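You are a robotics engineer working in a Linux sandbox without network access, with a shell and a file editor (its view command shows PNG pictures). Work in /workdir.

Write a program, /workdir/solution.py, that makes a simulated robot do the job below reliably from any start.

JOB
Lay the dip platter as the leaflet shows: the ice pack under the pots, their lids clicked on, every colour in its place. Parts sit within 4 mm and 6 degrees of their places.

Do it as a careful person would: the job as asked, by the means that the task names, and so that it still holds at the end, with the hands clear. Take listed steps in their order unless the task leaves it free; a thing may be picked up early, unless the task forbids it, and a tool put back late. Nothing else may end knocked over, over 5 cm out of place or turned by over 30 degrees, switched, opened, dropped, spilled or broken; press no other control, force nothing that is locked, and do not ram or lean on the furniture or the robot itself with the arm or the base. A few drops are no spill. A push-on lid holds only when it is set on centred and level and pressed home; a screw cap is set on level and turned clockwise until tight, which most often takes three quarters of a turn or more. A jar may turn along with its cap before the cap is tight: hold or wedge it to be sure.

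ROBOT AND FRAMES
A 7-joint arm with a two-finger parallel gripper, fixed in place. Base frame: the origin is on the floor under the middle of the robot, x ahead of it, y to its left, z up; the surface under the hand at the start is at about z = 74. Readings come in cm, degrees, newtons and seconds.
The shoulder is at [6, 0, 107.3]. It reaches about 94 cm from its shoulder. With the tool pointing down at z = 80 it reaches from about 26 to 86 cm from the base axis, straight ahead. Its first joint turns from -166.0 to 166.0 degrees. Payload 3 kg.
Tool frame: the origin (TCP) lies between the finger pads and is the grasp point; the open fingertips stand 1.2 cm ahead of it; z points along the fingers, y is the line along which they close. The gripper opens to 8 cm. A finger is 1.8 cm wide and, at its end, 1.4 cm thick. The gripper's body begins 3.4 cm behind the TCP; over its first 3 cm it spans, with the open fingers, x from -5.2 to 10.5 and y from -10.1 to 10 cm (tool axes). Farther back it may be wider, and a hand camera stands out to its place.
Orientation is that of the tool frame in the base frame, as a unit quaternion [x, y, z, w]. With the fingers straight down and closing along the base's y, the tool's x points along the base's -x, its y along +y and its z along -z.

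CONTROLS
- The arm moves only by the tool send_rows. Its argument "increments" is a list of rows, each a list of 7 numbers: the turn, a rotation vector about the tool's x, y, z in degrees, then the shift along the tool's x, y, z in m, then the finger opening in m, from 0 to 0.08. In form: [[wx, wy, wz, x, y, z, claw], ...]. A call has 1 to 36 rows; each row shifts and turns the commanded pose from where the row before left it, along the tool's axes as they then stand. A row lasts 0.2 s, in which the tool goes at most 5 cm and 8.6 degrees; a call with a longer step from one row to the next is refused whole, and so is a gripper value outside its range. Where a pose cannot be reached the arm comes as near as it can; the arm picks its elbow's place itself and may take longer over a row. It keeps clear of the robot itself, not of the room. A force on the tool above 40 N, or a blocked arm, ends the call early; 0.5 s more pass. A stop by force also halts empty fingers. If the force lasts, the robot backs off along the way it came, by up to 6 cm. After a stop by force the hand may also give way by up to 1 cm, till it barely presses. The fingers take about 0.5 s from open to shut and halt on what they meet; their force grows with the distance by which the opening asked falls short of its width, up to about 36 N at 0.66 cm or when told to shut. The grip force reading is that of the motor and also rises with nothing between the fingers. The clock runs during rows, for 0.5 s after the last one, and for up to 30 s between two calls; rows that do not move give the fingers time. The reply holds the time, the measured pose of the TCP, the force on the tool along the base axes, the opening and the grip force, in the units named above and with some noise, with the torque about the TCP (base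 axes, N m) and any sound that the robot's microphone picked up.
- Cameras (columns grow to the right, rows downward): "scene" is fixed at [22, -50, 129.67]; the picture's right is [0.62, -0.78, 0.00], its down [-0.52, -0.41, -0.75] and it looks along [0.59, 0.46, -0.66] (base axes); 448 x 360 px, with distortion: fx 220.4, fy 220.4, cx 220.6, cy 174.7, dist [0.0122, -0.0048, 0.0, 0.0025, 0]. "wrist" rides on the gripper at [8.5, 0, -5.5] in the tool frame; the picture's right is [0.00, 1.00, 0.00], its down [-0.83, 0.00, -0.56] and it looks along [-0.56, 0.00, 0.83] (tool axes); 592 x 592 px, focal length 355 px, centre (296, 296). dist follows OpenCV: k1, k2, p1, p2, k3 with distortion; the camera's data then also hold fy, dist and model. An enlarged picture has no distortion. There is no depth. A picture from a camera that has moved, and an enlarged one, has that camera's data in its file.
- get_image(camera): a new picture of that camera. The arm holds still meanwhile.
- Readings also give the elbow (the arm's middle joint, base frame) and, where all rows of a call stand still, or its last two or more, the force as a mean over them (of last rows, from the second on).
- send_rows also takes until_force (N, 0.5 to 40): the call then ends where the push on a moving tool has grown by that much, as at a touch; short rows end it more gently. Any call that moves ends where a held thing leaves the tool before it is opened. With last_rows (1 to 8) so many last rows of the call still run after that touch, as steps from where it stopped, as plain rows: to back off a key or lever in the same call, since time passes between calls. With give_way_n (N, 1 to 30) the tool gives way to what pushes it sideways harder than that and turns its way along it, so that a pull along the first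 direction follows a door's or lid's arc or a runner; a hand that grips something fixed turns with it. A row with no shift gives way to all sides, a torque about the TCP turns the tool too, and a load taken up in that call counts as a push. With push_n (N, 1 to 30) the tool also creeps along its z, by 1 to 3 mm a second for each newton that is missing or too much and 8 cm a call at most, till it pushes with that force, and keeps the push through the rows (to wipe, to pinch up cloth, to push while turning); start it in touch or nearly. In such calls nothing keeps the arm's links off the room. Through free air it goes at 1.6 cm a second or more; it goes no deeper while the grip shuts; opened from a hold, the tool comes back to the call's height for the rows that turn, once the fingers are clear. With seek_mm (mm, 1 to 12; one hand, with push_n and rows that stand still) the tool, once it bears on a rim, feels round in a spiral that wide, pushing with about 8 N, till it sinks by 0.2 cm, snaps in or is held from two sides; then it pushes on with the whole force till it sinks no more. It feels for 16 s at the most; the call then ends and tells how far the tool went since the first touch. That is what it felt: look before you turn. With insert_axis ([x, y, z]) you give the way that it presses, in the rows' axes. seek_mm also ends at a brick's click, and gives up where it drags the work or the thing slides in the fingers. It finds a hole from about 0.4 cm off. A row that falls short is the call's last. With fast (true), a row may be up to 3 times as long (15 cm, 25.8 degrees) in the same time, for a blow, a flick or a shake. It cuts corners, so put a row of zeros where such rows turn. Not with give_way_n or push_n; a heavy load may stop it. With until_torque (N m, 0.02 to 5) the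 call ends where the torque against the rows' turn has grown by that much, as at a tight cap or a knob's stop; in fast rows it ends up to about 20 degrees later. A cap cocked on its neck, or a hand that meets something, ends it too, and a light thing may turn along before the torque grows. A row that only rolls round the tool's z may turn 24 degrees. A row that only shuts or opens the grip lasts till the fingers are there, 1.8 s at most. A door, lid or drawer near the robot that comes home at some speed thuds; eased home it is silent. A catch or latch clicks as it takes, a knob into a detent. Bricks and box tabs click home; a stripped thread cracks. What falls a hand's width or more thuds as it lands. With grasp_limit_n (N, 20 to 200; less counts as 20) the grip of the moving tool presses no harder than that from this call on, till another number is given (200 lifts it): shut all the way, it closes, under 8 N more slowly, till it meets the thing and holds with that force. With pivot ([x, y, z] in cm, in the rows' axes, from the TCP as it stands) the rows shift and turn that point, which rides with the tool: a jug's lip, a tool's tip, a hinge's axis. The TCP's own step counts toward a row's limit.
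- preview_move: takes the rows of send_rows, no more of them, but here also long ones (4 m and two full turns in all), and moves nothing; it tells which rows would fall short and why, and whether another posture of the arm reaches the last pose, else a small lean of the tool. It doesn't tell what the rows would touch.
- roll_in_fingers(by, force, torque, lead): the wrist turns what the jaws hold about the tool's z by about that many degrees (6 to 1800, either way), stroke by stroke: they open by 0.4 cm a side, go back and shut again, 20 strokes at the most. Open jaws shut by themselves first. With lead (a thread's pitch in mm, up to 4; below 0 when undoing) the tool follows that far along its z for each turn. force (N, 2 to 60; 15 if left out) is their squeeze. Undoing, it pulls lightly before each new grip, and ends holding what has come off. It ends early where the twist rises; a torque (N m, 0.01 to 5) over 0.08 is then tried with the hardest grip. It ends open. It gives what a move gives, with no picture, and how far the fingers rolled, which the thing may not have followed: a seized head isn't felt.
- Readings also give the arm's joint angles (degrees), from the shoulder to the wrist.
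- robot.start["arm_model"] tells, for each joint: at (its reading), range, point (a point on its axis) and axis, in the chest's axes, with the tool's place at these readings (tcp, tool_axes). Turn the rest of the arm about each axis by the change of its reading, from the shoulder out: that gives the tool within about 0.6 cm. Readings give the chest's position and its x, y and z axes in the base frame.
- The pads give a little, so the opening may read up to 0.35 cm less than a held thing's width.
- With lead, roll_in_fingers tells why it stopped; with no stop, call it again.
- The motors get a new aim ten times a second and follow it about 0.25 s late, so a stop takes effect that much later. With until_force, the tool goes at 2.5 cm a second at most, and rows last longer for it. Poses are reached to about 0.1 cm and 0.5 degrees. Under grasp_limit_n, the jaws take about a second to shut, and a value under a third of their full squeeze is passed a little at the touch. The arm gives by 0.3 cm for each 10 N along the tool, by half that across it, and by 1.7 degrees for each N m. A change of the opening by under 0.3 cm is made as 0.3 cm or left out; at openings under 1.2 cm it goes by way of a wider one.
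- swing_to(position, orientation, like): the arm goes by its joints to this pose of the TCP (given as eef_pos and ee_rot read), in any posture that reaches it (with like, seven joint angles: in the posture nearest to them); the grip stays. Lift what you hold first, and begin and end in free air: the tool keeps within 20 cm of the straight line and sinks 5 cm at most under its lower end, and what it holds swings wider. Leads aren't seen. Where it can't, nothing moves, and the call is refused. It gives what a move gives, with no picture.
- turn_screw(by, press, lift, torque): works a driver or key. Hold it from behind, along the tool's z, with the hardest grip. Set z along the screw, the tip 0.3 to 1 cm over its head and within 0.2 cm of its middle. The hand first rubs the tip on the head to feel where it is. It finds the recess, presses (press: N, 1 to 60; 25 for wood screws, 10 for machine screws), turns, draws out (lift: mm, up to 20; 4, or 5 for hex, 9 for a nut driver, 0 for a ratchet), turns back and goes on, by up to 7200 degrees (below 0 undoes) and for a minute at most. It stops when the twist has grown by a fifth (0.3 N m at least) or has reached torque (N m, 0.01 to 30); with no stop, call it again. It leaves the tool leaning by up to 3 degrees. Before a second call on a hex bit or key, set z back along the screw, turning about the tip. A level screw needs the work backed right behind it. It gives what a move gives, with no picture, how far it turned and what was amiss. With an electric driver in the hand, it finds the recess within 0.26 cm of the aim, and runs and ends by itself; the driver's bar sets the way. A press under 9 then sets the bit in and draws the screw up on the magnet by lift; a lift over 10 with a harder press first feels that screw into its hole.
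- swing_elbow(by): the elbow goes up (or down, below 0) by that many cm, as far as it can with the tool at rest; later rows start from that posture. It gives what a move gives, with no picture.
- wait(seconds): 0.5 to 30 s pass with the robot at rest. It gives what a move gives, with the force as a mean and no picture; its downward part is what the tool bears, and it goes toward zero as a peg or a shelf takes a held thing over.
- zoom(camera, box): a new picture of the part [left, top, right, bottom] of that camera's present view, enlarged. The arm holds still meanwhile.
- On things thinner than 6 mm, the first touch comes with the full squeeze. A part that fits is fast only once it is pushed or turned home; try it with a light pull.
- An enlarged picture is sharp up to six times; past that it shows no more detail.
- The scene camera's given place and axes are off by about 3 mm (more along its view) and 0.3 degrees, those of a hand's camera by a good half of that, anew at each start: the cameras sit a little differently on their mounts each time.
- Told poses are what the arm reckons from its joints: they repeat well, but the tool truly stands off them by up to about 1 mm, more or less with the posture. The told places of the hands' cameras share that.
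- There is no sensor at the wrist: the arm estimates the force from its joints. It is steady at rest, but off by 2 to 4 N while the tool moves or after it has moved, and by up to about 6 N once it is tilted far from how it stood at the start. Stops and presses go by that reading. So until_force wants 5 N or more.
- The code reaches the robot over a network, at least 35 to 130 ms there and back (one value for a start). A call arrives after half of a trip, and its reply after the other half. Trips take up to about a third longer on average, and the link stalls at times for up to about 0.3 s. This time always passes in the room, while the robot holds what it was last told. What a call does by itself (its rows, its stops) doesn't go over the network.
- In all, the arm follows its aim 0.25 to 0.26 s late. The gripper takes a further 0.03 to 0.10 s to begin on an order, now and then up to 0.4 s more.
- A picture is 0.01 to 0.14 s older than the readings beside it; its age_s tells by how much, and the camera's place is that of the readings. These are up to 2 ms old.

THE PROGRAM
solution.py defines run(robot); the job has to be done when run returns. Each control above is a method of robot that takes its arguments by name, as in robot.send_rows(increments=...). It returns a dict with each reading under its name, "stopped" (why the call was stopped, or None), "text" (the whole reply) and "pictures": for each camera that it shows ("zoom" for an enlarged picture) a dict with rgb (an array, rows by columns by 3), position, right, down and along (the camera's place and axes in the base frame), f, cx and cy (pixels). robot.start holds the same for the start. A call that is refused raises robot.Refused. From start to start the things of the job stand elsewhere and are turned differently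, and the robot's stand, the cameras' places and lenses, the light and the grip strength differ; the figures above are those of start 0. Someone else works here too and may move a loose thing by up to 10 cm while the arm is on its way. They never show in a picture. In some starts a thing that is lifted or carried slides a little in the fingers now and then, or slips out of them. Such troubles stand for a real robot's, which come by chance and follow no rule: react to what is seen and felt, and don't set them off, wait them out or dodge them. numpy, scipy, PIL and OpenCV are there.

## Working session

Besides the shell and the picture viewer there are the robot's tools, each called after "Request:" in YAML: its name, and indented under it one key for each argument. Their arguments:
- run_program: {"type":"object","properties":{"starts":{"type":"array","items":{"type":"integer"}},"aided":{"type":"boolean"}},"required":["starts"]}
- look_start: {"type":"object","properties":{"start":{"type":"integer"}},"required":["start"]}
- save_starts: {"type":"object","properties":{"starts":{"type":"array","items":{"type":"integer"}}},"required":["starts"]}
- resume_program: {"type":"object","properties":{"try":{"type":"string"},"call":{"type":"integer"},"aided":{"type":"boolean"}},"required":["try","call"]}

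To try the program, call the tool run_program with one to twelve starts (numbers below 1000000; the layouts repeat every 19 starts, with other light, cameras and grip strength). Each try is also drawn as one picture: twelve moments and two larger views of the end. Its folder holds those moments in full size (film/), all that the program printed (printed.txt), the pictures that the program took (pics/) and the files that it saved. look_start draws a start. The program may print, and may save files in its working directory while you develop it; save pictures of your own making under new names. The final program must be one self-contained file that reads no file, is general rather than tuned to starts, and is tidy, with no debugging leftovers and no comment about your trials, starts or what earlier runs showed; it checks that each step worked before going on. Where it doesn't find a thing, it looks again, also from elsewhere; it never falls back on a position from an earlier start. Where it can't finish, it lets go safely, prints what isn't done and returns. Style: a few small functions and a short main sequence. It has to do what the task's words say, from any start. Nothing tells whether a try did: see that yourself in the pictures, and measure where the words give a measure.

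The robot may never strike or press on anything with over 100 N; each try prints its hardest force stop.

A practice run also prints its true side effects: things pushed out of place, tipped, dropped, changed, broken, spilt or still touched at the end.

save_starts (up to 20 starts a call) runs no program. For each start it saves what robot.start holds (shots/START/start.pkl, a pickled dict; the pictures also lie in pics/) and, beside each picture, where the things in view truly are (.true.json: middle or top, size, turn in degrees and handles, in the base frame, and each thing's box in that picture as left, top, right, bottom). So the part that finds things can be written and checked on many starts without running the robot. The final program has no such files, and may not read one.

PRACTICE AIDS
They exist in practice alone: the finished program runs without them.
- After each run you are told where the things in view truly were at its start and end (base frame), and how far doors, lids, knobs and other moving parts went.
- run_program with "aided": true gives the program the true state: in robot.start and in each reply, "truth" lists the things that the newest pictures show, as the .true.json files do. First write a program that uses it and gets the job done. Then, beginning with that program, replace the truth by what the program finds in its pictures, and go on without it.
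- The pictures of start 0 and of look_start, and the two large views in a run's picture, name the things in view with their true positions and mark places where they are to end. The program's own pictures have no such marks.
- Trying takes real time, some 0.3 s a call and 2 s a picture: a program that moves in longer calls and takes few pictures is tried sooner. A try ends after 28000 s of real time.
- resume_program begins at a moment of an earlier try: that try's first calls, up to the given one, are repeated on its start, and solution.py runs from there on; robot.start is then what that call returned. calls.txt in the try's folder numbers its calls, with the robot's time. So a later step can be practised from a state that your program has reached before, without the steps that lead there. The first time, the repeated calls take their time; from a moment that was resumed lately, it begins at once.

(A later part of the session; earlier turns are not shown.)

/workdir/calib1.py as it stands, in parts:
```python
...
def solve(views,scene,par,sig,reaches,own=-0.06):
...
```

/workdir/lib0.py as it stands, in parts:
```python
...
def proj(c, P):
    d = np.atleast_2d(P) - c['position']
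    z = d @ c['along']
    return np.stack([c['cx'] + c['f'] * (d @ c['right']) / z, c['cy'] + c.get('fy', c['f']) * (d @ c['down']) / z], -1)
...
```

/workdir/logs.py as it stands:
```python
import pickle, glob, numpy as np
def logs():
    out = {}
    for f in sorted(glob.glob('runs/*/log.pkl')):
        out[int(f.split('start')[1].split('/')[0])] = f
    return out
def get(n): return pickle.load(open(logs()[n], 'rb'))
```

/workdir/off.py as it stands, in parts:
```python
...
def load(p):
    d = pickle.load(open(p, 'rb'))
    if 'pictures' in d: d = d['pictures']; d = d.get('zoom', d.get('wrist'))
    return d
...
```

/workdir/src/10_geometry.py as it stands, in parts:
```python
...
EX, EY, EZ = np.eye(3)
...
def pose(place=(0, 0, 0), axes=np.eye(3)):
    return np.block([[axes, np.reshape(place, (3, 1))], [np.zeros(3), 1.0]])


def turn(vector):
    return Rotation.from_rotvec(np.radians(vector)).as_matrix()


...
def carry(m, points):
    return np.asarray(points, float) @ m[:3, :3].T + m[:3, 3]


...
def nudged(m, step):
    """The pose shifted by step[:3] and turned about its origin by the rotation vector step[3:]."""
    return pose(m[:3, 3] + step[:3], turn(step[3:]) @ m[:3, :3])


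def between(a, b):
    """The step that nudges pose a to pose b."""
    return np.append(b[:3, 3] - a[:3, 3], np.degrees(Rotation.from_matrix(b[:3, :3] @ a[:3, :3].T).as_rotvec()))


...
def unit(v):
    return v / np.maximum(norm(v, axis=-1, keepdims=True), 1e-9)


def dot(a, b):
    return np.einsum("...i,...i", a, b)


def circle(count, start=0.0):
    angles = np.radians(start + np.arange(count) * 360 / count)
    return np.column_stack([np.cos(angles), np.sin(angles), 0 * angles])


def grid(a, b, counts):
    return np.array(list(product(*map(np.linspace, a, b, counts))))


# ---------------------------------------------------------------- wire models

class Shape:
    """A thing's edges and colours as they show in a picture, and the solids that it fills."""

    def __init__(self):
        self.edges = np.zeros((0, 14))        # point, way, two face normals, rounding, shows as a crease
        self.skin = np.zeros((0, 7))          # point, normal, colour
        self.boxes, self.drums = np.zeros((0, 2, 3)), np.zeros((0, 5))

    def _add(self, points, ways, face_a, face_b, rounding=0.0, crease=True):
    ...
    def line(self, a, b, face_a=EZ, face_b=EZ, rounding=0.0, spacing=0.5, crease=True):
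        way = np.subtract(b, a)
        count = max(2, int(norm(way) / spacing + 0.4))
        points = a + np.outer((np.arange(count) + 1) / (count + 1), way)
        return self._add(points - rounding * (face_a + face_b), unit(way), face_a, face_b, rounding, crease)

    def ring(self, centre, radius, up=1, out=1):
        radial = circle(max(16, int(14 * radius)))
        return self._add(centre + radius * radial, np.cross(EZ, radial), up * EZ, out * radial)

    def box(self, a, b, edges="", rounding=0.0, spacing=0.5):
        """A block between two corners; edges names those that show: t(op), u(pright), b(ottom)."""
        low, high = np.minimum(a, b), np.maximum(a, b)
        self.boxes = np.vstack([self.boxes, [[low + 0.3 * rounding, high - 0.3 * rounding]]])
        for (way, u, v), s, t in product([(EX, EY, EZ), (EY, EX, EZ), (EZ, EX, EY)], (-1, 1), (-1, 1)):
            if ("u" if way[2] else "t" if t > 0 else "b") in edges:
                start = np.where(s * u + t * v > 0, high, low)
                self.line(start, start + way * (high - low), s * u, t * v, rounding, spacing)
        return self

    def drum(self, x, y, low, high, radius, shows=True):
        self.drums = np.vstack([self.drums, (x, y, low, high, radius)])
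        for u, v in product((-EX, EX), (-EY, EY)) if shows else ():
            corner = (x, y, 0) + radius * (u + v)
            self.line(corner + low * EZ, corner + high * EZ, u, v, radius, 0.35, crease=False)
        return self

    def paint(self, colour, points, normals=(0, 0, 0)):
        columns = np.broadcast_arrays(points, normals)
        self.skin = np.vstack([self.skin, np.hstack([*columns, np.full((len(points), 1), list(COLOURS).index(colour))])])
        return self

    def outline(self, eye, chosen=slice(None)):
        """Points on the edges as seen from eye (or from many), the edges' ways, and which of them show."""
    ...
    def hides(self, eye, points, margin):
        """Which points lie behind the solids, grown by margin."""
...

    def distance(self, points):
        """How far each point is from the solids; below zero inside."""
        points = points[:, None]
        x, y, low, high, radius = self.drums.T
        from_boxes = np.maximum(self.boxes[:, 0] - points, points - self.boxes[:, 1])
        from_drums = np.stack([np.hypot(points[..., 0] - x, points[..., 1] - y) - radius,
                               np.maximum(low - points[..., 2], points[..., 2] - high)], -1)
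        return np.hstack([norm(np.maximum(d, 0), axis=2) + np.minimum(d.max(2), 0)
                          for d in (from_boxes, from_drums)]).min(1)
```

View /workdir/view/m.png

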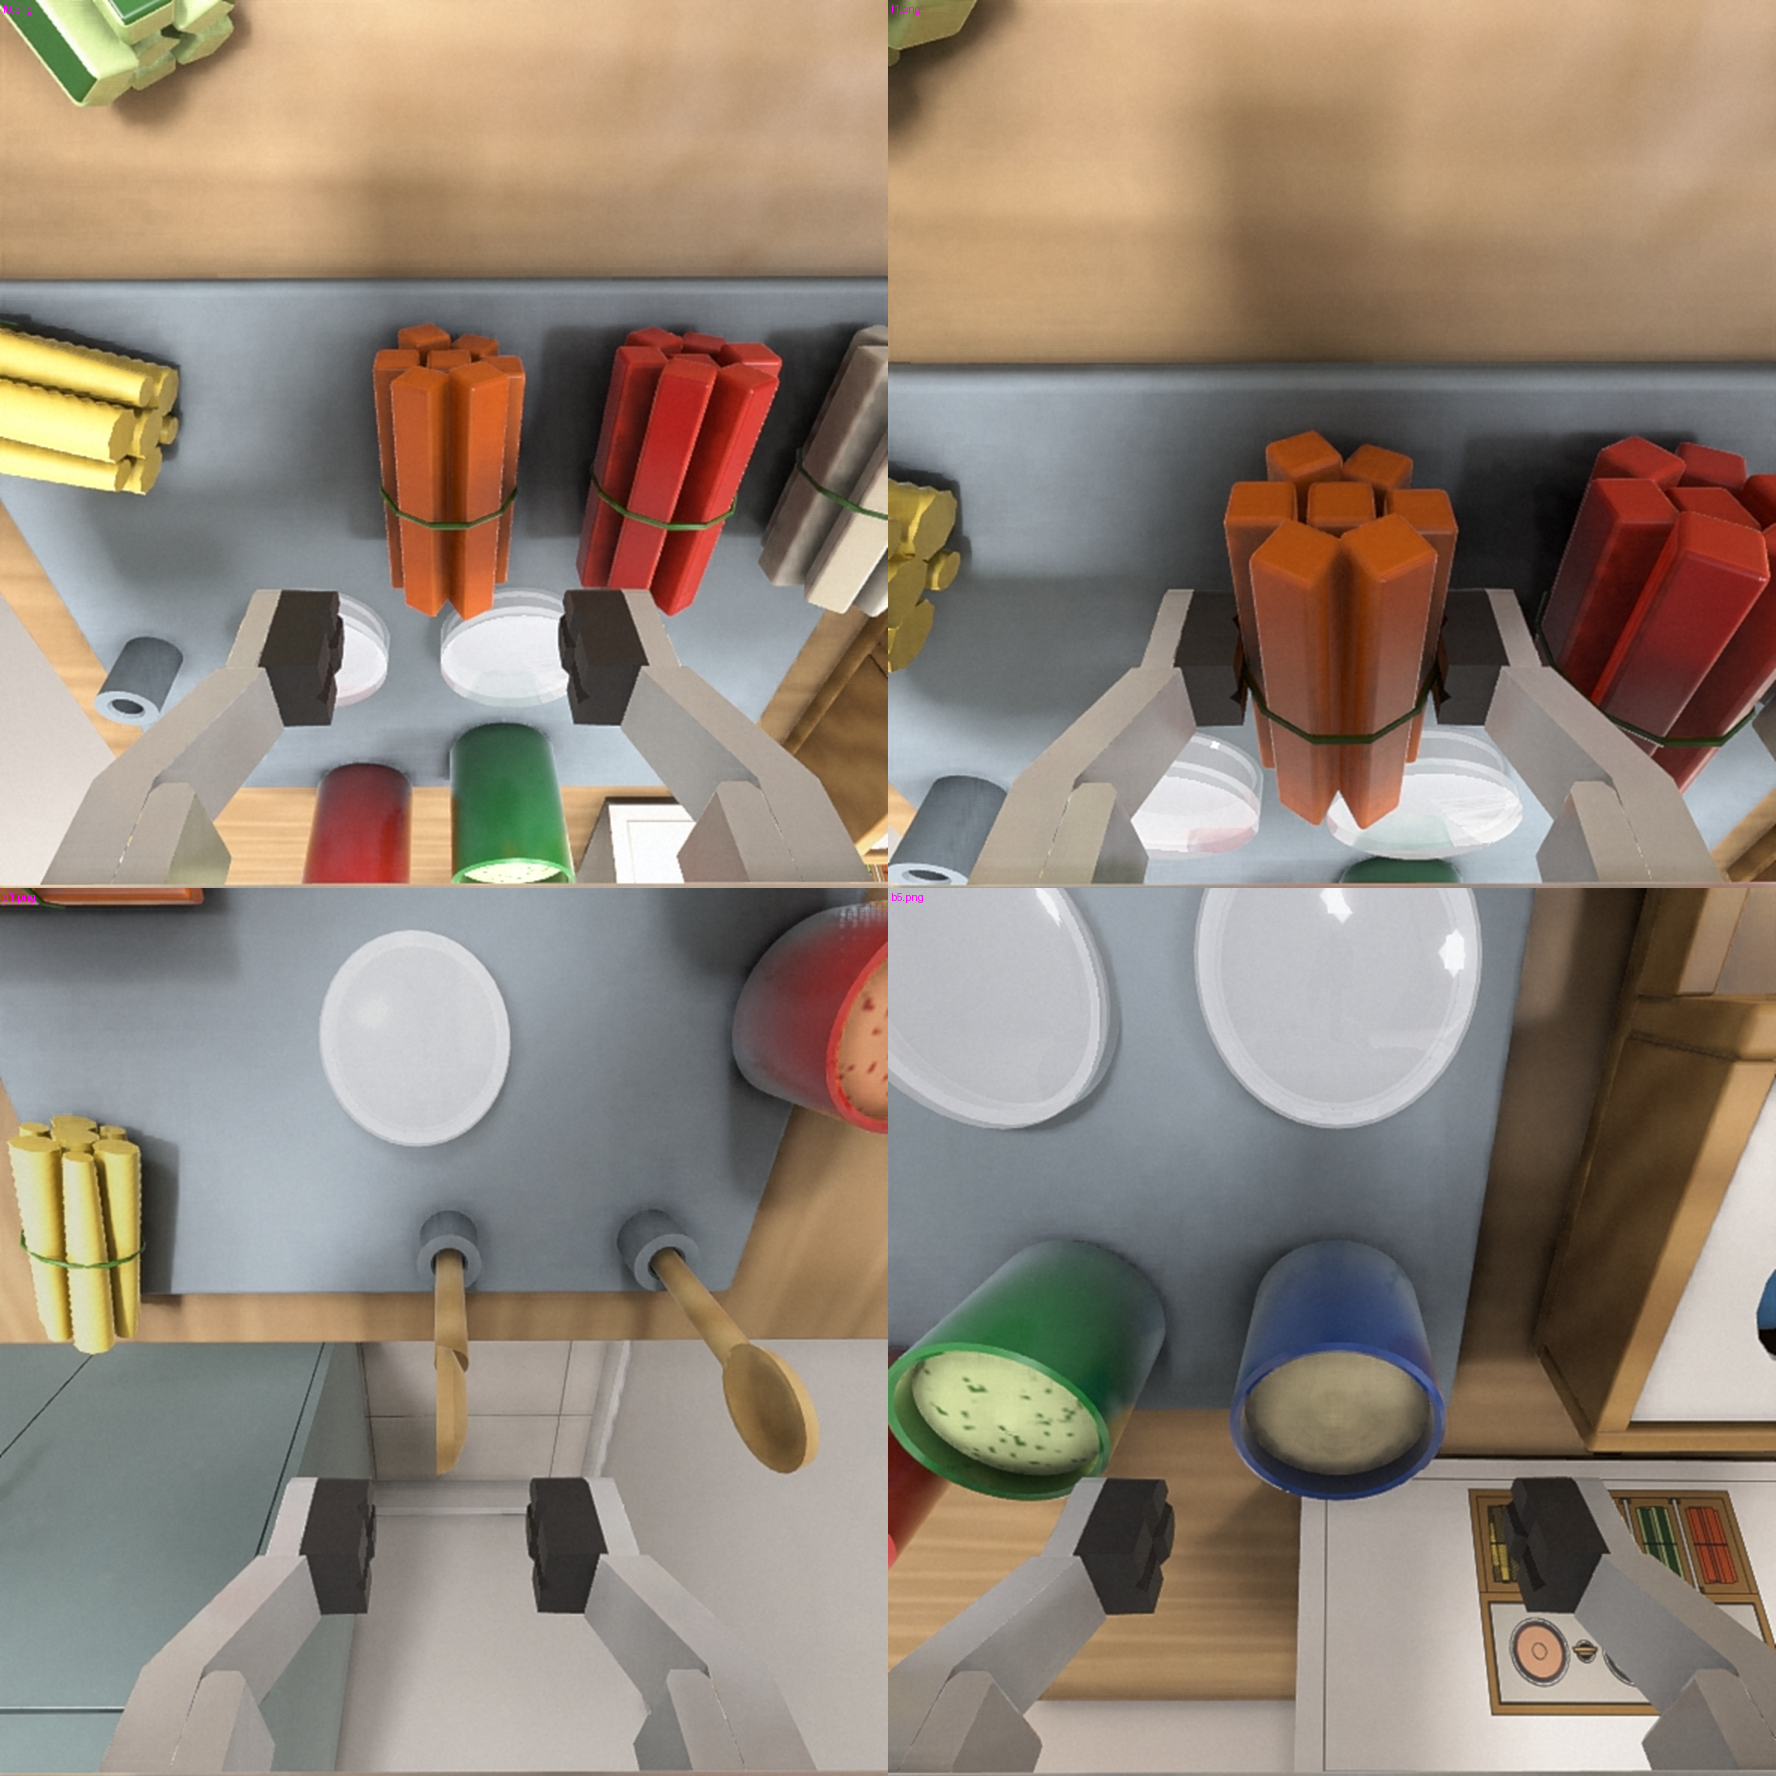

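```bash
cd /workdir && cat > src/00_head.py <<'E'
"""Lays the dip platter in the order and the colours that its leaflet shows."""
from functools import cached_property, lru_cache
from itertools import permutations, product

import cv2
import numpy as np
from numpy.linalg import inv, norm
from scipy.spatial.transform import Rotation
E
python3 - <<'E'
s=open('/workdir/src/10_geometry.py').read()
s=s[:s.index("    def distance(self")].rstrip()+"\n"
s=s.replace('''def grid(a, b, counts):
    return np.array(list(product(*map(np.linspace, a, b, counts))))
''','''def grid(a, b, counts):
    return np.stack(np.meshgrid(*map(np.linspace, a, b, counts)), -1).reshape(-1, 3)


def shell(a, b, spacing):
    """Points all over the faces of a block."""
    counts = (np.abs(np.subtract(b, a)) / spacing + 2).astype(int)
    return np.vstack([grid(a, b, np.where(axis, 2, counts)) for axis in np.eye(3)])
''')
s=s.replace('''    def __init__(self):
        self.edges''','''    def __init__(self, grain=0.2):
        self.grain = grain
        self.edges''')
s=s.replace('''        self.boxes, self.drums = np.zeros((0, 2, 3)), np.zeros((0, 5))
''','''        self.surface = np.zeros((0, 3))
        self.boxes, self.drums = [], []
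''')
s=s.replace('''        self.boxes = np.vstack([self.boxes, [[low + 0.3 * rounding, high - 0.3 * rounding]]])
''','''        self.boxes.append((low + 0.3 * rounding, high - 0.3 * rounding))
        self.surface = np.vstack([self.surface, shell(low, high, self.grain)])
''')
s=s.replace('''        self.drums = np.vstack([self.drums, (x, y, low, high, radius)])
''','''        self.drums.append((x, y, low, high, radius))
        out, arc, z = shell((0, 0, low), (radius, 2 * np.pi * radius, high), self.grain).T
        self.surface = np.vstack([self.surface, np.c_[x + out * np.cos(arc / radius), y + out * np.sin(arc / radius), z]])
''')
open('/workdir/src/10_geometry.py','w').write(s)
E
cat > src/20_models.py <<'E'


# ---------------------------------------------------------------- what the things look like

COLOURS = {  # hue, how far off it may be, least and most saturation
    "slate": (205, 180, 0.0, 0.3), "wood": (35, 14, 0.3, 0.9), "white": (0, 180, 0.0, 0.22),
    "clear": (0, 180, 0.0, 0.3), "sky": (203, 14, 0.35, 1.0),
    "blue": (228, 22, 0.25, 1.0), "green": (130, 32, 0.25, 1.0), "red": (357, 11, 0.45, 1.0),
    "cream": (45, 16, 0.12, 0.45), "herb": (75, 22, 0.15, 0.6), "salmon": (18, 11, 0.3, 0.7),
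    "orange": (21, 9, 0.62, 1.0), "lime": (100, 42, 0.15, 1.0), "ivory": (40, 180, 0.0, 0.28),
    "yellow": (51, 9, 0.4, 1.0),
}
SLOTS = 5.28 * (np.arange(4) - 1.5)
SOCKETS = [(0.5, -42), (8, -42)]


def hand_shape(opening):
    """The gripper and the wrist behind it, in the tool's frame."""
    shape = Shape(0.5).box((-2.3, -10.1, -3.4), (2.3, 10.1, -10)).drum(0, 0, -22, -9, 5.5, False)
    shape.box((0, -2, -4.7), (10.9, 2, -9)).box((-5.2, -3.2, -5), (0, 3.2, -9))
    shape.grain = 0.3
    for side, (inner, outer, a, b) in product((-1, 1), [(0, 1.42, 1.2, -0.5), (0.7, 2.05, -0.5, -1.3), (0.9, 2.7, -1.3, -3.4)]):
        shape.box((-0.92, side * (opening / 2 + inner), a), (0.92, side * (opening / 2 + outer), b))
    return shape


def finger_edges(opening):
    shape = Shape()
    pad_top, pad_far, pad_inner, pad_tip = (0.88, 0.92, -0.53), (-0.9, 0.82, -0.515), (-0.96, 0.02, -0.45), (0.75, 0.97, 1.09)
    tip, heel, bend = (0.755, 1.447, 1.07), (0.70, 1.635, -0.435), (0.95, 2.54, -2.17)
    lines = [(pad_top, pad_far), (pad_far, pad_inner), (pad_top, pad_tip), (tip, heel), (heel, bend),
             (pad_far, (-0.85, 1.53, -1.9)), (tip, (0.75, 0.2, 1.09))]
    for side, ends in product((-1, 1), lines):
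        a, b = (np.add(ends, (0, opening / 2, 0)) * (1, side, 1))
        shape.line(a, b, EX, EX, spacing=0.15)
    return shape


def boards_shape():
    shape = Shape()
    for side in (-1, 1):
        a, b = np.array([(-13.8, 16.7 * side, 0), (11.7, 44.4 * side, 0.8)])
        shape.box(a, b, "t", spacing=1.2).paint("slate", grid(a + (1, side, 0.8), b - (1, side, 0), (4, 3, 1)))
    for x, y in SOCKETS:
        shape.drum(x, y, 0.8, 3.0, 1.1, False)
    return shape.paint("wood", grid((-16.5, -42, 0), (-16.5, 42, 0), (1, 10, 1))).paint("wood", grid((-8, -12, 0), (8, 12, 0), (3, 2, 1)))


def leaflet_shape():
    """The sheet: x runs up it, z stands out of it."""
    shape = Shape().box((0, -21.3, -0.2), (30.1, 21.3, 0), "t", spacing=1.2)
    corners = np.array([(1.2, -5.2, 0), (1.2, -15, 0), (8.2, -15, 0), (8.2, -5.2, 0)])
    for a, b in zip(corners, np.roll(corners, 1, 0)):
        shape.line(a, b)
    return shape.paint("white", grid((0.5, -20, 0), (29, 20, 0), (2, 8, 1))).paint("white", grid((3, -2, 0), (7, 2, 0), (2, 2, 1)))


def platter_shape():
    shape = Shape().box((-10, -14, 0), (10, 14, 0.75)).paint("wood", grid((-9.6, -13.6, 2), (9.6, 13.6, 2), (2, 6, 1)))
    for x, high in (-10, 2.4), (0, 4.8), (9.2, 4.8):
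        shape.box((x, -14, 0), (x + 0.8, 14, high), "t", 0.1)
    for side in (-1, 1):
        shape.box((-9.2, 13.2 * side, 0), (0, 14 * side, 2.4), "t", 0.1).box((0.8, 13.2 * side, 0), (9.2, 14 * side, 4.8), "t", 0.1)
        shape.box((0.8, 11.3 * side, 0), (9.2, 13.2 * side, 3.95)).line((0.8, 11.3 * side, 4), (9.2, 11.3 * side, 4), EZ, -side * EY, 0.1)
        for x in 0.8, 8.1:
            shape.box((x, 7 * side, 0), (x + 1.1, 11.3 * side, 1.6), "t", 0.05)
        for x, y in product((-9.2, -0.6), SLOTS):
            shape.box((x, y + 0.38 * side, 0.8), (x + 0.6, y + 0.62 * side, 2.4), "t", spacing=0.25)
    return shape


def ice_shape():
    return Shape().box((-2.8, -11, 0), (2.8, 11, 1.8), "tub", 0.3).paint("sky", grid((-2, -10, 0.9), (2, 10, 0.9), (2, 8, 1)))


def holder_shape():
    shape = Shape().box((-4.05, -13.05, 0), (4.05, 13.05, 0.45), "t").paint("white", grid((-3.3, -12, 0.4), (3.3, 12, 0.4), (2, 8, 1)))
    for y in -8.8, 0, 8.8:
        shape.ring((0, y, 0.45), 2.53, out=-1)
    for y in -4.4, 4.4:
        shape.drum(0, y, 0.45, 2.8, 0.9).ring((0, y, 2.8), 0.9)
    return shape


def pot_shape(colour, dip):
    shape = Shape().drum(0, 0, 0, 5.2, 2.4).ring(5.2 * EZ, 2.4).ring(5.2 * EZ, 2.2, out=-1).ring(0 * EZ, 2.4, up=-1)
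    return shape.paint(colour, 2.3 * circle(12) + 3.8 * EZ, circle(12)).paint(dip, 0.9 * circle(5) + 4.6 * EZ, EZ)


def lid_shape():
    shape = Shape().drum(0, 0, 0, 1.4, 2.77).ring(1.4 * EZ, 2.77).ring(0 * EZ, 2.77, up=-1)
    return shape.paint("clear", 2 * circle(10) + EZ)


def spoon_shape():
    shape = Shape().drum(0, 0, 0, 7.6, 0.44).paint("wood", grid((0, 0, 3), (0, 0, 10.5), (1, 1, 10)))
    rim = circle(20)[:, [2, 0, 1]] * (1, 1.2, 1.8) + (-0.3, 0, 9.4)
    for a, b in zip(rim, np.roll(rim, 1, 0)):
        shape.line(a, b, -EX, unit(np.cross(b - a, -EX)))
    return shape.box((-0.2, -0.8, 8.1), (0.35, 0.8, 10.7))


def divider_shape():
    return Shape().box((-0.2, -4.45, 0), (0.2, 4.45, 2.8), "tub", 0.04).paint("white", grid((0, -4, 1.5), (0, 4, 2.5), (1, 5, 2)))


def bundle_shape(colour):
    shape = Shape().box((-3.5, -1.7, 1.25), (3.5, 1.7, 2.2), rounding=0.2).box((-3.5, -1.15, 0.3), (3.5, 1.15, 3.15))
    faces = circle(12)[:, [2, 0, 1]]
    corners = 1.76 * circle(12, 15)[:, [2, 0, 1]] + 1.72 * EZ
    for k, corner in enumerate(corners):
        shape.line(corner - 3.5 * EX, corner + 3.5 * EX, faces[k], faces[(k + 1) % 12], spacing=0.9)
        shape.line(corners[k - 1], corner, faces[k], faces[k])
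        for end in (-EX, EX) if k % 2 == 0 else ():
            shape.line(corners[k - 1] + 3.5 * end, corner + 3.5 * end, faces[k], end)
    return shape.paint(colour, grid((-2.9, -0.9, 1.72), (2.9, 0.9, 1.72), (6, 2, 1)))
E
cat > src/30_vision.py <<'E'


# ---------------------------------------------------------------- pictures

RANDOM = np.random.default_rng(0)
hand = lru_cache(None)(hand_shape)


class Thing:
    def __init__(self, name, shape, at=None):
        self.name, self.shape, self.pose = name, shape, at


def camera_of(picture):
    return pose(picture["position"], np.column_stack([picture[key] for key in ("right", "down", "along")]))


class View:
    """A picture of the hand's camera, with the camera's pose and the hand that shows in it."""

    def __init__(self, picture, camera, tool, opening):
        self.rgb = cv2.GaussianBlur(picture["rgb"].astype(np.float32), (0, 0), 0.8)
        self.focal, self.centre = picture["f"], np.array([picture["cx"], picture["cy"]]) - 0.5
        self.camera, self.hand = camera, Thing("hand", hand(round(opening, 1)), tool)

    def project(self, points):
        local = carry(inv(self.camera), points)
        return self.centre + self.focal * local[..., :2] / np.maximum(local[..., 2:], 0.01)

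    def read(self, image, pixels):
        """The image's values at these pixels; zero outside it."""
        u, v = np.moveaxis(np.clip(pixels + 0.5, 0, np.array(image.shape[1::-1]) - 1).astype(int), -1, 0)
        return image[v, u]

    def hidden(self, points, things, margin=0.12):
        hidden = np.zeros(len(points), bool)
        for thing in things:
            back = inv(thing.pose)
            hidden |= thing.shape.hides(carry(back, self.camera[:3, 3]), carry(back, points), margin)
        return hidden

    @cached_property
    def free(self):
        """Where the picture shows something other than the fingers."""
        size = self.rgb.shape[1::-1]
        pixels = grid((0, 0, 1), (size[0], size[1], 1), (148, 148, 1))
        far = carry(self.camera, 30 * (pixels - (*self.centre, 0)) / (self.focal, self.focal, 1))
        free = np.pad(~self.hidden(far, [self.hand]).reshape(148, 148)[1:-1, 1:-1], 1)
        return cv2.resize(free.astype(np.uint8), size, interpolation=cv2.INTER_NEAREST) > 0

    @cached_property
    def grain(self):
        """The way of the edges around each pixel, as a complex number of twice its angle."""
        slope = (cv2.Sobel(self.rgb, -1, 0, 1) - 1j * cv2.Sobel(self.rgb, -1, 1, 0)) / 8
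        square = (slope ** 2).sum(2)
        real, imaginary, power = (cv2.GaussianBlur(part, (0, 0), 2.0) for part in (square.real, square.imag, (abs(slope) ** 2).sum(2)))
        return (real + 1j * imaginary) / (power + 15)

    @cached_property
    def colours(self):
        """For each pixel and each of COLOURS, whether the pixel has it."""
        hue, saturation, _ = np.split(cv2.cvtColor(self.rgb, cv2.COLOR_RGB2HSV), 3, axis=2)
        middle, wide, least, most = np.array(list(COLOURS.values()), np.float32).T
        return (abs((hue - middle + 180) % 360 - 180) <= wide) & (least <= saturation) & (saturation <= most)


def colour_share(shape, poses, views):
    """For each pose, the share of the shape's skin that shows in its own colour."""
    points, normals, colour = np.hsplit(shape.skin, [3, 6])
    good, seen = 0, 0.2 * len(points)
    for view in views:
        eyes = np.einsum("ni,nij->nj", view.camera[:3, 3] - poses[:, :3, 3], poses[:, :3, :3])
        pixels = view.project(points @ poses[:, :3, :3].transpose(0, 2, 1) + poses[:, None, :3, 3])
        shows = view.read(view.free, pixels) & (eyes @ normals.T >= dot(points, normals))
        matches = view.read(view.colours, pixels)[:, np.arange(len(points)), colour[:, 0].astype(int)]
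        good, seen = good + (shows & matches).sum(1), seen + shows.sum(1)
    return good / seen


def edge_share(shape, poses, views):
    """For each pose, how well the pictures' edges run along the shape's."""
    chosen = np.linspace(0, len(shape.edges) - 1, 110).astype(int)
    good, seen = 0, 15
    for view in views:
        eyes = np.einsum("ni,nij->nj", view.camera[:3, 3] - poses[:, :3, 3], poses[:, :3, :3])
        points, ways, shows = shape.outline(eyes, chosen)
        pixels, ahead = (view.project(p @ poses[:, :3, :3].transpose(0, 2, 1) + poses[:, None, :3, 3]) for p in (points, points + 0.05 * ways))
        shows &= view.read(view.free, pixels)
        way = unit(ahead - pixels) @ (1, -1j)
        good, seen = good + (shows * (view.read(view.grain, pixels) * way ** 2).real).sum(1), seen + shows.sum(1)
    return good / seen


def scatter(poses, spread, count):
    """So many poses strewn around the given ones."""
    poses = np.array(poses)[np.arange(count) % len(poses)]
    steps = RANDOM.normal(size=(count, 6)) * spread
    poses[:, :3, 3] += steps[:, :3]
    poses[:, :3, :3] = turn(steps[:, 3:]) @ poses[:, :3, :3]
    return poses


def likely_poses(shape, guesses, views, spread):
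    """Climbs from the best of many guessed poses to the few that suit the pictures best."""
    def merit(poses):
        return colour_share(shape, poses, views) * (0.3 + edge_share(shape, poses, views))

    shares = np.concatenate([colour_share(shape, part, views) for part in np.array_split(guesses, len(guesses) // 5000 + 1)])
    poses = guesses[np.argsort(-shares)[:3000]]
    merits = merit(poses)
    for keep, scale in (200, 1.0), (120, 0.8), (80, 0.6), (60, 0.4), (50, 0.3), (40, 0.2):
        best = np.argsort(-merits)[:keep]
        tried = np.concatenate([poses[best], scatter(poses[best], scale * spread, 9 * keep)])
        merits = merit(tried).reshape(10, keep)
        poses, merits = tried[merits.argmax(0) * keep + np.arange(keep)], merits.max(0)
    distinct = []
    for at in poses[np.argsort(-merits)]:
        if all(norm(at[:3, 3] - other[:3, 3]) > 0.8 for other in distinct):
            distinct.append(at)
    return distinct[:5]


def edge_marks(view, thing, others, frame, reach):
    """For the thing's edge points in view: how a step in frame moves them across the edge (pixels),
    and the offsets and strengths of the nearby edges in the picture."""
    eye = carry(inv(thing.pose), view.camera[:3, 3])
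    points, ways, shows = thing.shape.outline(eye)
    shows &= ~thing.shape.hides(eye, points, -0.05) if thing.shape.boxes or thing.shape.drums else True
    points, ways = carry(thing.pose, points[shows]), ways[shows] @ thing.pose[:3, :3].T
    pixels = view.project(points)
    shows = (abs(pixels / view.rgb.shape[1::-1] - 0.5) < 0.49).all(1) & ~view.hidden(points, others)
    points, ways, pixels = points[shows], ways[shows], pixels[shows]
    if not len(points):
        return np.zeros((0, 14))
    along = unit(view.project(points + 0.01 * ways) - pixels)
    across = along[:, ::-1] * (1, -1)
    by_shift = np.column_stack([dot(view.project(points + 0.01 * axis) - pixels, across) / 0.01 for axis in frame[:3, :3].T])
    by_turn = np.radians(np.cross(carry(inv(frame), points), by_shift))
    span = min(reach * norm(by_shift, axis=1).mean(), 40) + 3
    offsets = np.arange(-span, span, 0.34)
    strip = (pixels[:, None] + offsets[:, None] * across[:, None]).astype(np.float32)
    profile = sum(cv2.remap(view.rgb, strip + np.float32(k * along[:, None]), None, cv2.INTER_CUBIC, borderMode=cv2.BORDER_REPLICATE) for k in (-2, 0, 2)) / 3
    slope = norm(profile[:, 4:] - profile[:, :-4], axis=2)
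    peaks = slope[:, 1:-1] * (slope[:, 1:-1] >= slope[:, 2:]) * (slope[:, 1:-1] > slope[:, :-2])
    strongest = np.argsort(-peaks, axis=1)[:, :4]
    strength = np.take_along_axis(peaks, strongest, 1) ** 2
    return np.hstack([by_shift, by_turn, offsets[3:-3][strongest], strength / (strength + 60)])


def best_step(marks, spread, so_far, starts, widest):
    """The step that lays most edge points on edges of the picture, and the share that then lie on one."""
    moves, offsets, strengths = np.hsplit(marks, [6, 10])
    steps = RANDOM.normal(size=(starts, 6)) * spread * np.linspace(0, 1, starts)[:, None]
    for width in np.geomspace(widest, 1.0, 9):
        miss = offsets - (steps @ moves.T)[..., None]
        near = strengths * np.exp(-0.5 * (miss / width) ** 2)
        total = near.sum(2) + 0.1
        stiffness = (moves.T * (1 - 0.1 / total)[:, None]) @ moves + np.diag((2 * width / spread) ** 2)
        pull = ((near * miss).sum(2) / total) @ moves - (steps + so_far) * (2 * width / spread) ** 2
        steps += np.linalg.solve(stiffness, pull[..., None])[..., 0]
    best = np.argmax(np.log(total).sum(1) - 2 * (((steps + so_far) / spread) ** 2).sum(1))
    return steps[best], near[best].max(1).sum() / (len(marks) + 8)


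def fit(thing, views, others, spread, frame=None):
    """The thing's pose near the present one that suits the pictures' edges best, and how well.
    spread is how far it may be off, in the axes of frame."""
    frame = pose(thing.pose[:3, 3]) if frame is None else frame
    spread, total = np.array(spread, float), np.zeros(6)
    moved = Thing(thing.name, thing.shape, thing.pose)
    reach = 2.5 * spread[:3].max() + 4 * np.radians(spread[3:].max())
    for scale, starts, widest in (1, 40, 4.0), (0.25, 1, 2.0), (0.1, 1, 1.2):
        marks = np.vstack([edge_marks(view, moved, others + [view.hand] * (thing.name != "fingers"), frame, scale * reach) for view in views])
        if len(marks) < 8:
            return thing.pose, None
        step, share = best_step(marks, spread, total, starts, widest)
        total += step
        moved.pose = frame @ nudged(pose(), total) @ inv(frame) @ thing.pose
    return moved.pose, share
E
cat > dev.py <<'E'
import glob, pickle, json, time, sys, os
for f in sorted(glob.glob('/workdir/src/*.py')): exec(compile(open(f).read(), f, 'exec'))
from PIL import Image
from logs import get
np.set_printoptions(precision=2, suppress=True, linewidth=170)
CAM = pose((8.5,0,-5.5), np.array([[0,1,0],[-0.8267,0,-0.5626],[-0.5626,0,0.8267]]).T)
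def overlay(view, things, others=(), scale=2):
    im = cv2.resize(np.clip(view.rgb,0,255).astype(np.uint8), None, fx=scale, fy=scale, interpolation=cv2.INTER_CUBIC)
    for t in things:
        eye = carry(inv(t.pose), view.camera[:3,3]); p, w, ok = t.shape.outline(eye)
        ok &= ~t.shape.hides(eye, p, -0.05); P = carry(t.pose, p[ok])
        P = P[~view.hidden(P, [o for o in list(things)+list(others) if o is not t] + [view.hand]*(t.name!='fingers'))]
        for a in view.project(P):
            if abs(a).max() < 3000: cv2.circle(im, tuple(np.round(((a+.5)*scale-.5)*16).astype(int)), 20, (255,0,255), -1, cv2.LINE_AA, 4)
    return im
def sheet(ims, cols=2, out='view/m.png'):
    h, w = ims[0].shape[:2]; W = np.zeros((h*((len(ims)+cols-1)//cols), w*cols, 3), np.uint8)
    for i, im in enumerate(ims): W[i//cols*h:i//cols*h+h, i%cols*w:i%cols*w+w] = im
    Image.fromarray(W).save(out)
def truth(layout):
    T = []
    for f in ('scene', 'wrist'):
        for t in json.load(open(f'/workdir/shots/{layout}/pics/000_{f}.true.json'))['things']:
            if not any(t['name']==u['name'] and t['centre']==u['centre'] for u in T): T.append(t)
    return T
def start_of(layout): return pickle.load(open(f'/workdir/shots/{layout}/start.pkl','rb'))
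def reading(s): return pose(s['eef_pos'], Rotation.from_quat(s['ee_rot']).as_matrix())
E
cat > t_fing.py <<'E'
exec(open('dev.py').read())
ims=[]; R=[]
for n in range(19):
    s=start_of(n); c=s['pictures']['wrist']; tool=reading(s); cam=camera_of(c)
    v=View(c,cam,tool,s['width']); t=Thing('fingers',finger_edges(s['width']),tool)
    t0=time.time(); p,q=fit(t,[v],[],[0.2]*3+[0.15]*3,cam); t.pose=p
    fix=inv(cam)@tool@inv(p)@cam; R.append(between(pose(),fix))
    print(n,R[-1],round(q,2),round(time.time()-t0,2))
    if n<2: ims.append(overlay(v,[t],scale=3)[1050:1700])
print(np.mean(R,0),np.std(R,0)); sheet(ims,1)
E
python3 t_fing.py
```

```text
0 [-0.18  0.1   0.13  0.04  0.01  0.08] 0.51 0.01
1 [-0.05  0.12  0.17  0.03  0.02  0.04] 0.54 0.01
2 [-0.16 -0.05 -0.51  0.04 -0.03 -0.02] 0.58 0.01
3 [ 0.21 -0.08 -0.06  0.03 -0.01 -0.12] 0.56 0.01
4 [-0.07 -0.05 -0.23  0.05 -0.01  0.04] 0.51 0.01
5 [-0.13  0.25 -0.29 -0.03 -0.04 -0.06] 0.52 0.01
6 [ 0.25  0.06 -0.48  0.03  0.   -0.06] 0.56 0.01
7 [ 0.09  0.1  -0.04  0.04 -0.03 -0.09] 0.47 0.01
8 [-0.13  0.   -0.11  0.04 -0.06 -0.09] 0.52 0.01
9 [0.21 0.18 0.21 0.04 0.05 0.04] 0.54 0.01
10 [-0.32 -0.06  0.41  0.06 -0.09 -0.06] 0.51 0.01
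11 [ 0.1  -0.01  0.19  0.05 -0.02 -0.09] 0.5 0.01
12 [-0.03  0.06 -0.06  0.05  0.03  0.06] 0.52 0.01
13 [-0.07  0.16  0.29  0.01  0.03  0.04] 0.51 0.01
14 [-0.13  0.15  0.17  0.04 -0.02 -0.03] 0.48 0.01
15 [ 0.13  0.15  0.02  0.03 -0.01 -0.08] 0.54 0.01
16 [-0.03 -0.01 -0.1   0.05  0.    0.  ] 0.54 0.01
17 [-0.04 -0.22  0.08  0.08  0.01 -0.01] 0.54 0.01
18 [-0.03  0.03  0.11  0.05  0.02  0.01] 0.56 0.01
[-0.02  0.05 -0.    0.04 -0.01 -0.02] [0.15 0.11 0.24 0.02 0.03 0.06]
```

View /workdir/view/m.png

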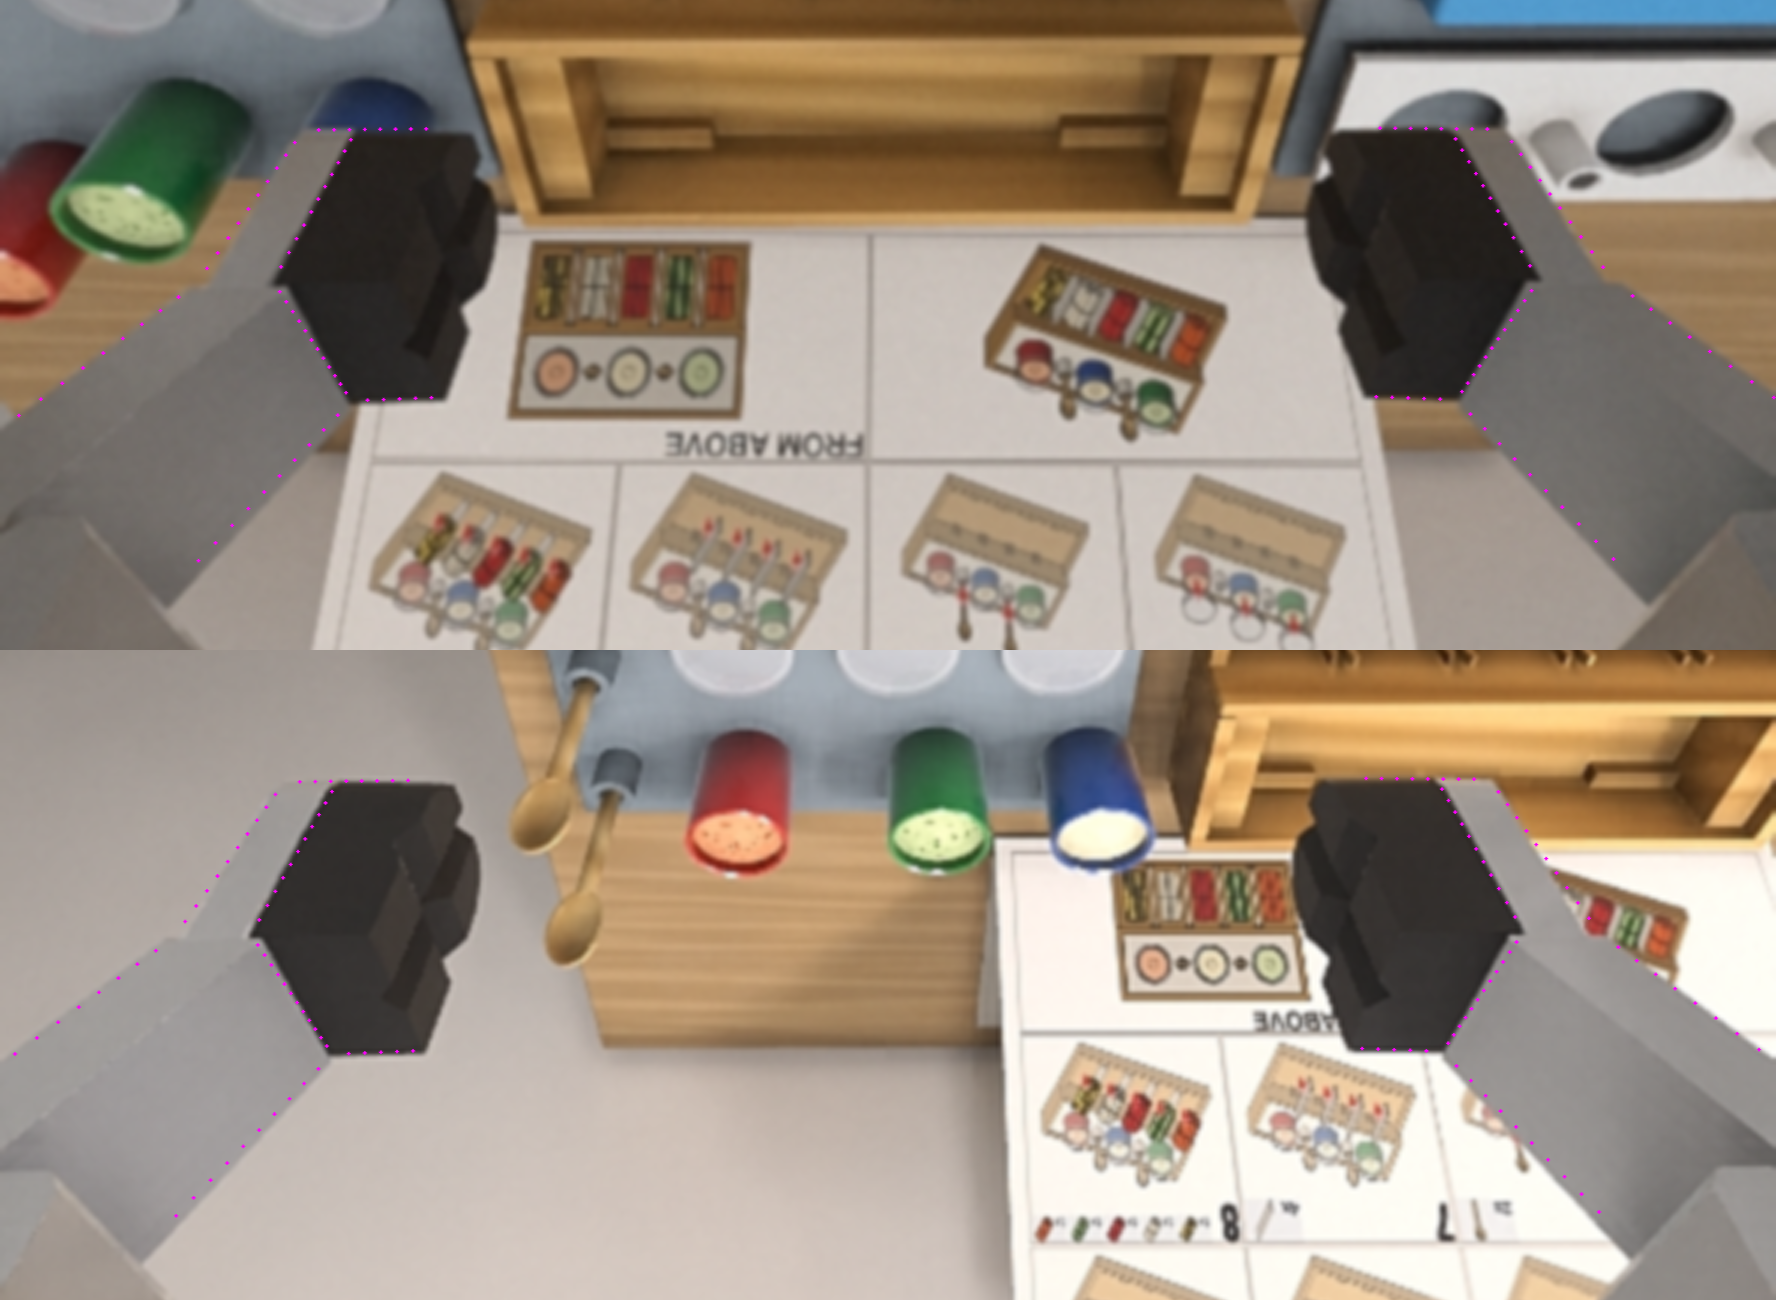

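```bash
cd /workdir && cat > t_surv.py <<'E'
exec(open('dev.py').read())
def mkviews(L):
    c=L['high1']; mount=inv(pose(c['eef'],c['R']))@camera_of(c); fixes=[]
    names=[k for k in L if k not in('S','leafz')]
    for k in names:
        c=L[k]; cam=camera_of(c); tool=cam@inv(mount)
        p,q=fit(Thing('fingers',finger_edges(8),tool),[View(c,cam,tool,8)],[],[0.2]*3+[0.1]*3,cam)
        fixes.append(between(pose(),inv(cam)@tool@inv(p)@cam))
    fix=nudged(pose(),np.median(fixes,0))
    return {k:View(L[k],camera_of(L[k])@fix,camera_of(L[k])@inv(mount),8) for k in names}, np.std(fixes,0)
if __name__=='__main__':
  B=boards_shape(); PL=platter_shape(); LF=leaflet_shape()
  for n in range(19,38):
    L=get(n); V,sd=mkviews(L); S=L['S']; t0=time.time()
    hv=[V['high%d'%i] for i in range(3)]
    N=40000; az=RANDOM.uniform(-70,80,N); r=RANDOM.uniform(50,85,N)
    G=np.tile(np.eye(4),(N,1,1)); G[:,:3,:3]=turn(np.outer(az+RANDOM.uniform(-45,45,N),EZ)); G[:,0,3]=r*np.cos(np.radians(az)); G[:,1,3]=r*np.sin(np.radians(az)); G[:,2,3]=74
    c=likely_poses(B,G,hv,np.array([2,2,0.1,0,0,3]))
    res=[]
    for at in c:
        p,q=fit(Thing('b',B,at),hv,[],[1,1,0.5,0.01,0.01,1.5]); res.append((q*colour_share(B,p[None],hv)[0],q,p))
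    res.sort(key=lambda r:-r[0]); p=res[0][2]
    print(n,'fix sd',sd[:3],'boards',between(S,p)[[0,1,2,5]],[round(r[0],2) for r in res],round(res[0][1],2),round(time.time()-t0,1))
    bt=Thing('b',B,p); p,q=fit(bt,list(V.values()),[],[.3,.3,0.3,0.01,0.01,.5]); bt.pose=p
    v=V['left']; pts=carry(p,B.skin[B.skin[:,6]==0][:,:3]); 
    print('    all views',between(pose(),inv(S)@p)[[0,1,2,5]],round(q,2),np.median(np.vstack([v.read(v.rgb,v.project(pts))[v.read(v.free,v.project(pts))] for v in V.values()]),0))
    if n==19: sheet([overlay(V[k],[bt],scale=1) for k in V],4)
E
python3 t_surv.py
```

```text
Traceback (most recent call last):
  File "/workdir/t_surv.py", line 21, in <module>
    p,q=fit(Thing('b',B,at),hv,[],[1,1,0.5,0.01,0.01,1.5]); res.append((q*colour_share(B,p[None],hv)[0],q,p))
                                                                        ~^~~~~~~~~~~~~~~~~~~~~~~~~~~~~~
TypeError: unsupported operand type(s) for *: 'NoneType' and 'float'
```

```bash
cd /workdir && sed -i 's/res.append((q\*colour_share/q=q or 0; res.append((q*colour_share/' t_surv.py && python3 t_surv.py
```

```text
19 fix sd [0.   0.01 0.  ] boards [-3.68 -2.54  0.   29.7 ] [np.float64(0.0), np.float64(0.0), np.float64(0.0), np.float64(0.0), np.float64(0.0)] 0 1.7Traceback (most recent call last):
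  File "/workdir/t_surv.py", line 26, in <module>
    print('    all views',between(pose(),inv(S)@p)[[0,1,2,5]],round(q,2),np.median(np.vstack([v.read(v.rgb,v.project(pts))[v.read(v.free,v.project(pts))] for v in V.values()]),0))
                                                              ~~~~~^^^^^
TypeError: type NoneType doesn't define __round__ method
```

```bash
cd /workdir && python3 - <<'E'
s=open('src/20_models.py').read()
a=s.index('def hand_shape'); b=s.index('def finger_edges')
s=s[:a]+'''@lru_cache(None)
def fingers_shape(opening):
    """The fingers, in the tool's frame."""
    shape = Shape(0.3)
    for side, (inner, outer, a, b) in product((-1, 1), [(0, 1.42, 1.2, -0.5), (0.7, 2.05, -0.5, -1.3), (0.9, 2.7, -1.3, -3.4)]):
        shape.box((-0.92, side * (opening / 2 + inner), a), (0.92, side * (opening / 2 + outer), b))
    return shape


def palm_shape():
    """The gripper's body, the camera and the wrist, in the tool's frame."""
    shape = Shape(0.8).box((-2.3, -10.1, -3.4), (2.3, 10.1, -10)).drum(0, 0, -22, -9, 5.5, False)
    return shape.box((0, -2, -4.7), (10.9, 2, -9)).box((-5.2, -3.2, -5), (0, 3.2, -9))


'''+s[b:]
open('src/20_models.py','w').write(s)
s=open('src/30_vision.py').read()
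s=s.replace("hand = lru_cache(None)(hand_shape)\n","").replace('Thing("hand", hand(round(opening, 1)), tool)','Thing("hand", fingers_shape(round(opening, 1)), tool)')
s=s.replace("shows &= ~thing.shape.hides(eye, points, -0.05) if thing.shape.boxes or thing.shape.drums else True","shows &= ~thing.shape.hides(eye, points, -0.05)")
open('src/30_vision.py','w').write(s)
E
sed -i 's/\[round(r\[0\],2) for r in res\]/np.array([r[0] for r in res])/' t_surv.py; python3 t_surv.py
```

```text
19 fix sd [0.   0.01 0.  ] boards [-0.41  0.27 -0.06  0.56] [0.49 0.49] 0.59 2.2
    all views [-0.37  0.15 -0.15  0.52] 0.52 [137.29 141.52 139.77]
20 fix sd [0.   0.01 0.01] boards [-0.3   0.23 -0.16  0.49] [0.56 0.56 0.55 0.55 0.35] 0.65 2.8
    all views [-0.36  0.19 -0.28  0.5 ] 0.55 [127.78 140.28 148.05]
21 fix sd [0.   0.   0.01] boards [-0.28  0.1  -0.21  0.3 ] [0.56 0.56] 0.66 2.5
    all views [-0.34  0.01 -0.24  0.3 ] 0.56 [136.52 142.43 144.26]
22 fix sd [0.01 0.01 0.01] boards [-0.47  0.04 -0.08  0.52] [0.55 0.55 0.55] 0.67 2.1
    all views [-0.42 -0.07 -0.18  0.52] 0.55 [141.98 146.66 138.4 ]
23 fix sd [0.   0.01 0.01] boards [-0.32  0.08 -0.19  0.47] [0.51 0.49] 0.62 2.2
    all views [-0.35  0.03 -0.27  0.42] 0.54 [134.89 140.02 149.37]
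24 fix sd [0. 0. 0.] boards [-0.3   0.2  -0.11  0.15] [0.56 0.56 0.39 0.33] 0.66 2.1
    all views [-0.18  0.18 -0.23  0.08] 0.55 [132.46 137.04 142.36]
25 fix sd [0.   0.   0.01] boards [-0.27 -0.01 -0.08  0.16] [0.55 0.55 0.55 0.36 0.35] 0.67 2.5
    all views [-0.13  0.01 -0.21  0.02] 0.63 [132.1  132.23 139.21]
26 fix sd [0. 0. 0.] boards [-0.34  0.17 -0.23  0.41] [0.54 0.53 0.53 0.36 0.28] 0.67 2.3
    all views [-0.41  0.15 -0.22  0.51] 0.59 [134.17 134.81 132.94]
27 fix sd [0. 0. 0.] boards [-0.23 -0.16 -0.12  0.27] [0.57 0.57 0.57 0.35] 0.7 2.5
    all views [-0.35  0.   -0.19  0.33] 0.58 [128.11 133.62 136.27]
28 fix sd [0.   0.01 0.  ] boards [-0.07 -0.19 -0.06 -0.13] [0.53 0.52] 0.61 2.9
    all views [-0.07 -0.12 -0.22 -0.01] 0.54 [128.14 125.82 131.34]
29 fix sd [0. 0. 0.] boards [-0.16  0.02 -0.14 -0.  ] [0.6  0.59 0.57 0.55] 0.71 2.3
    all views [-0.29  0.09 -0.23  0.37] 0.56 [152.65 163.36 176.27]
30 fix sd [0.01 0.01 0.  ] boards [-0.27  0.08 -0.13  0.34] [0.58 0.58 0.58] 0.68 1.8
    all views [-0.36  0.03 -0.23  0.39] 0.55 [137.04 148.89 152.14]
31 fix sd [0.   0.   0.01] boards [-0.24  0.13 -0.11  0.36] [0.55 0.38 0.36 0.36 0.36] 0.66 1.7
    all views [-0.33  0.08 -0.18  0.43] 0.58 [146.13 142.7  141.27]
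32 fix sd [0.   0.01 0.01] boards [-0.34 -0.   -0.35  0.12] [0.57 0.55 0.37] 0.67 1.7
    all views [-0.37  0.   -0.28  0.41] 0.59 [134.19 146.78 153.97]
33 fix sd [0.   0.   0.01] boards [-0.36  0.1  -0.36  0.25] [0.5  0.5  0.42 0.4 ] 0.62 3.8
    all views [-0.44  0.11 -0.3   0.33] 0.56 [145.02 148.78 155.42]
34 fix sd [0.   0.   0.01] boards [-0.28  0.04 -0.18  0.16] [0.55 0.55] 0.68 2.9
    all views [-0.34 -0.01 -0.22  0.28] 0.57 [144.07 148.6  155.7 ]
35 fix sd [0. 0. 0.] boards [-0.24  0.01 -0.13  0.4 ] [0.56 0.56 0.55 0.5  0.27] 0.65 2.9
    all views [-0.31  0.01 -0.22  0.55] 0.55 [133.08 138.15 148.73]
36 fix sd [0. 0. 0.] boards [-0.41  0.15 -0.24  0.54] [0.5  0.5  0.49 0.34 0.29] 0.62 3.0
    all views [-0.44  0.07 -0.21  0.42] 0.52 [139.73 141.58 137.44]
37 fix sd [0. 0. 0.] boards [-0.27  0.1  -0.23  0.25] [0.51 0.5  0.4  0.37 0.33] 0.62 3.5
    all views [-0.35  0.08 -0.26  0.5 ] 0.56 [134.3  137.96 142.62]
```

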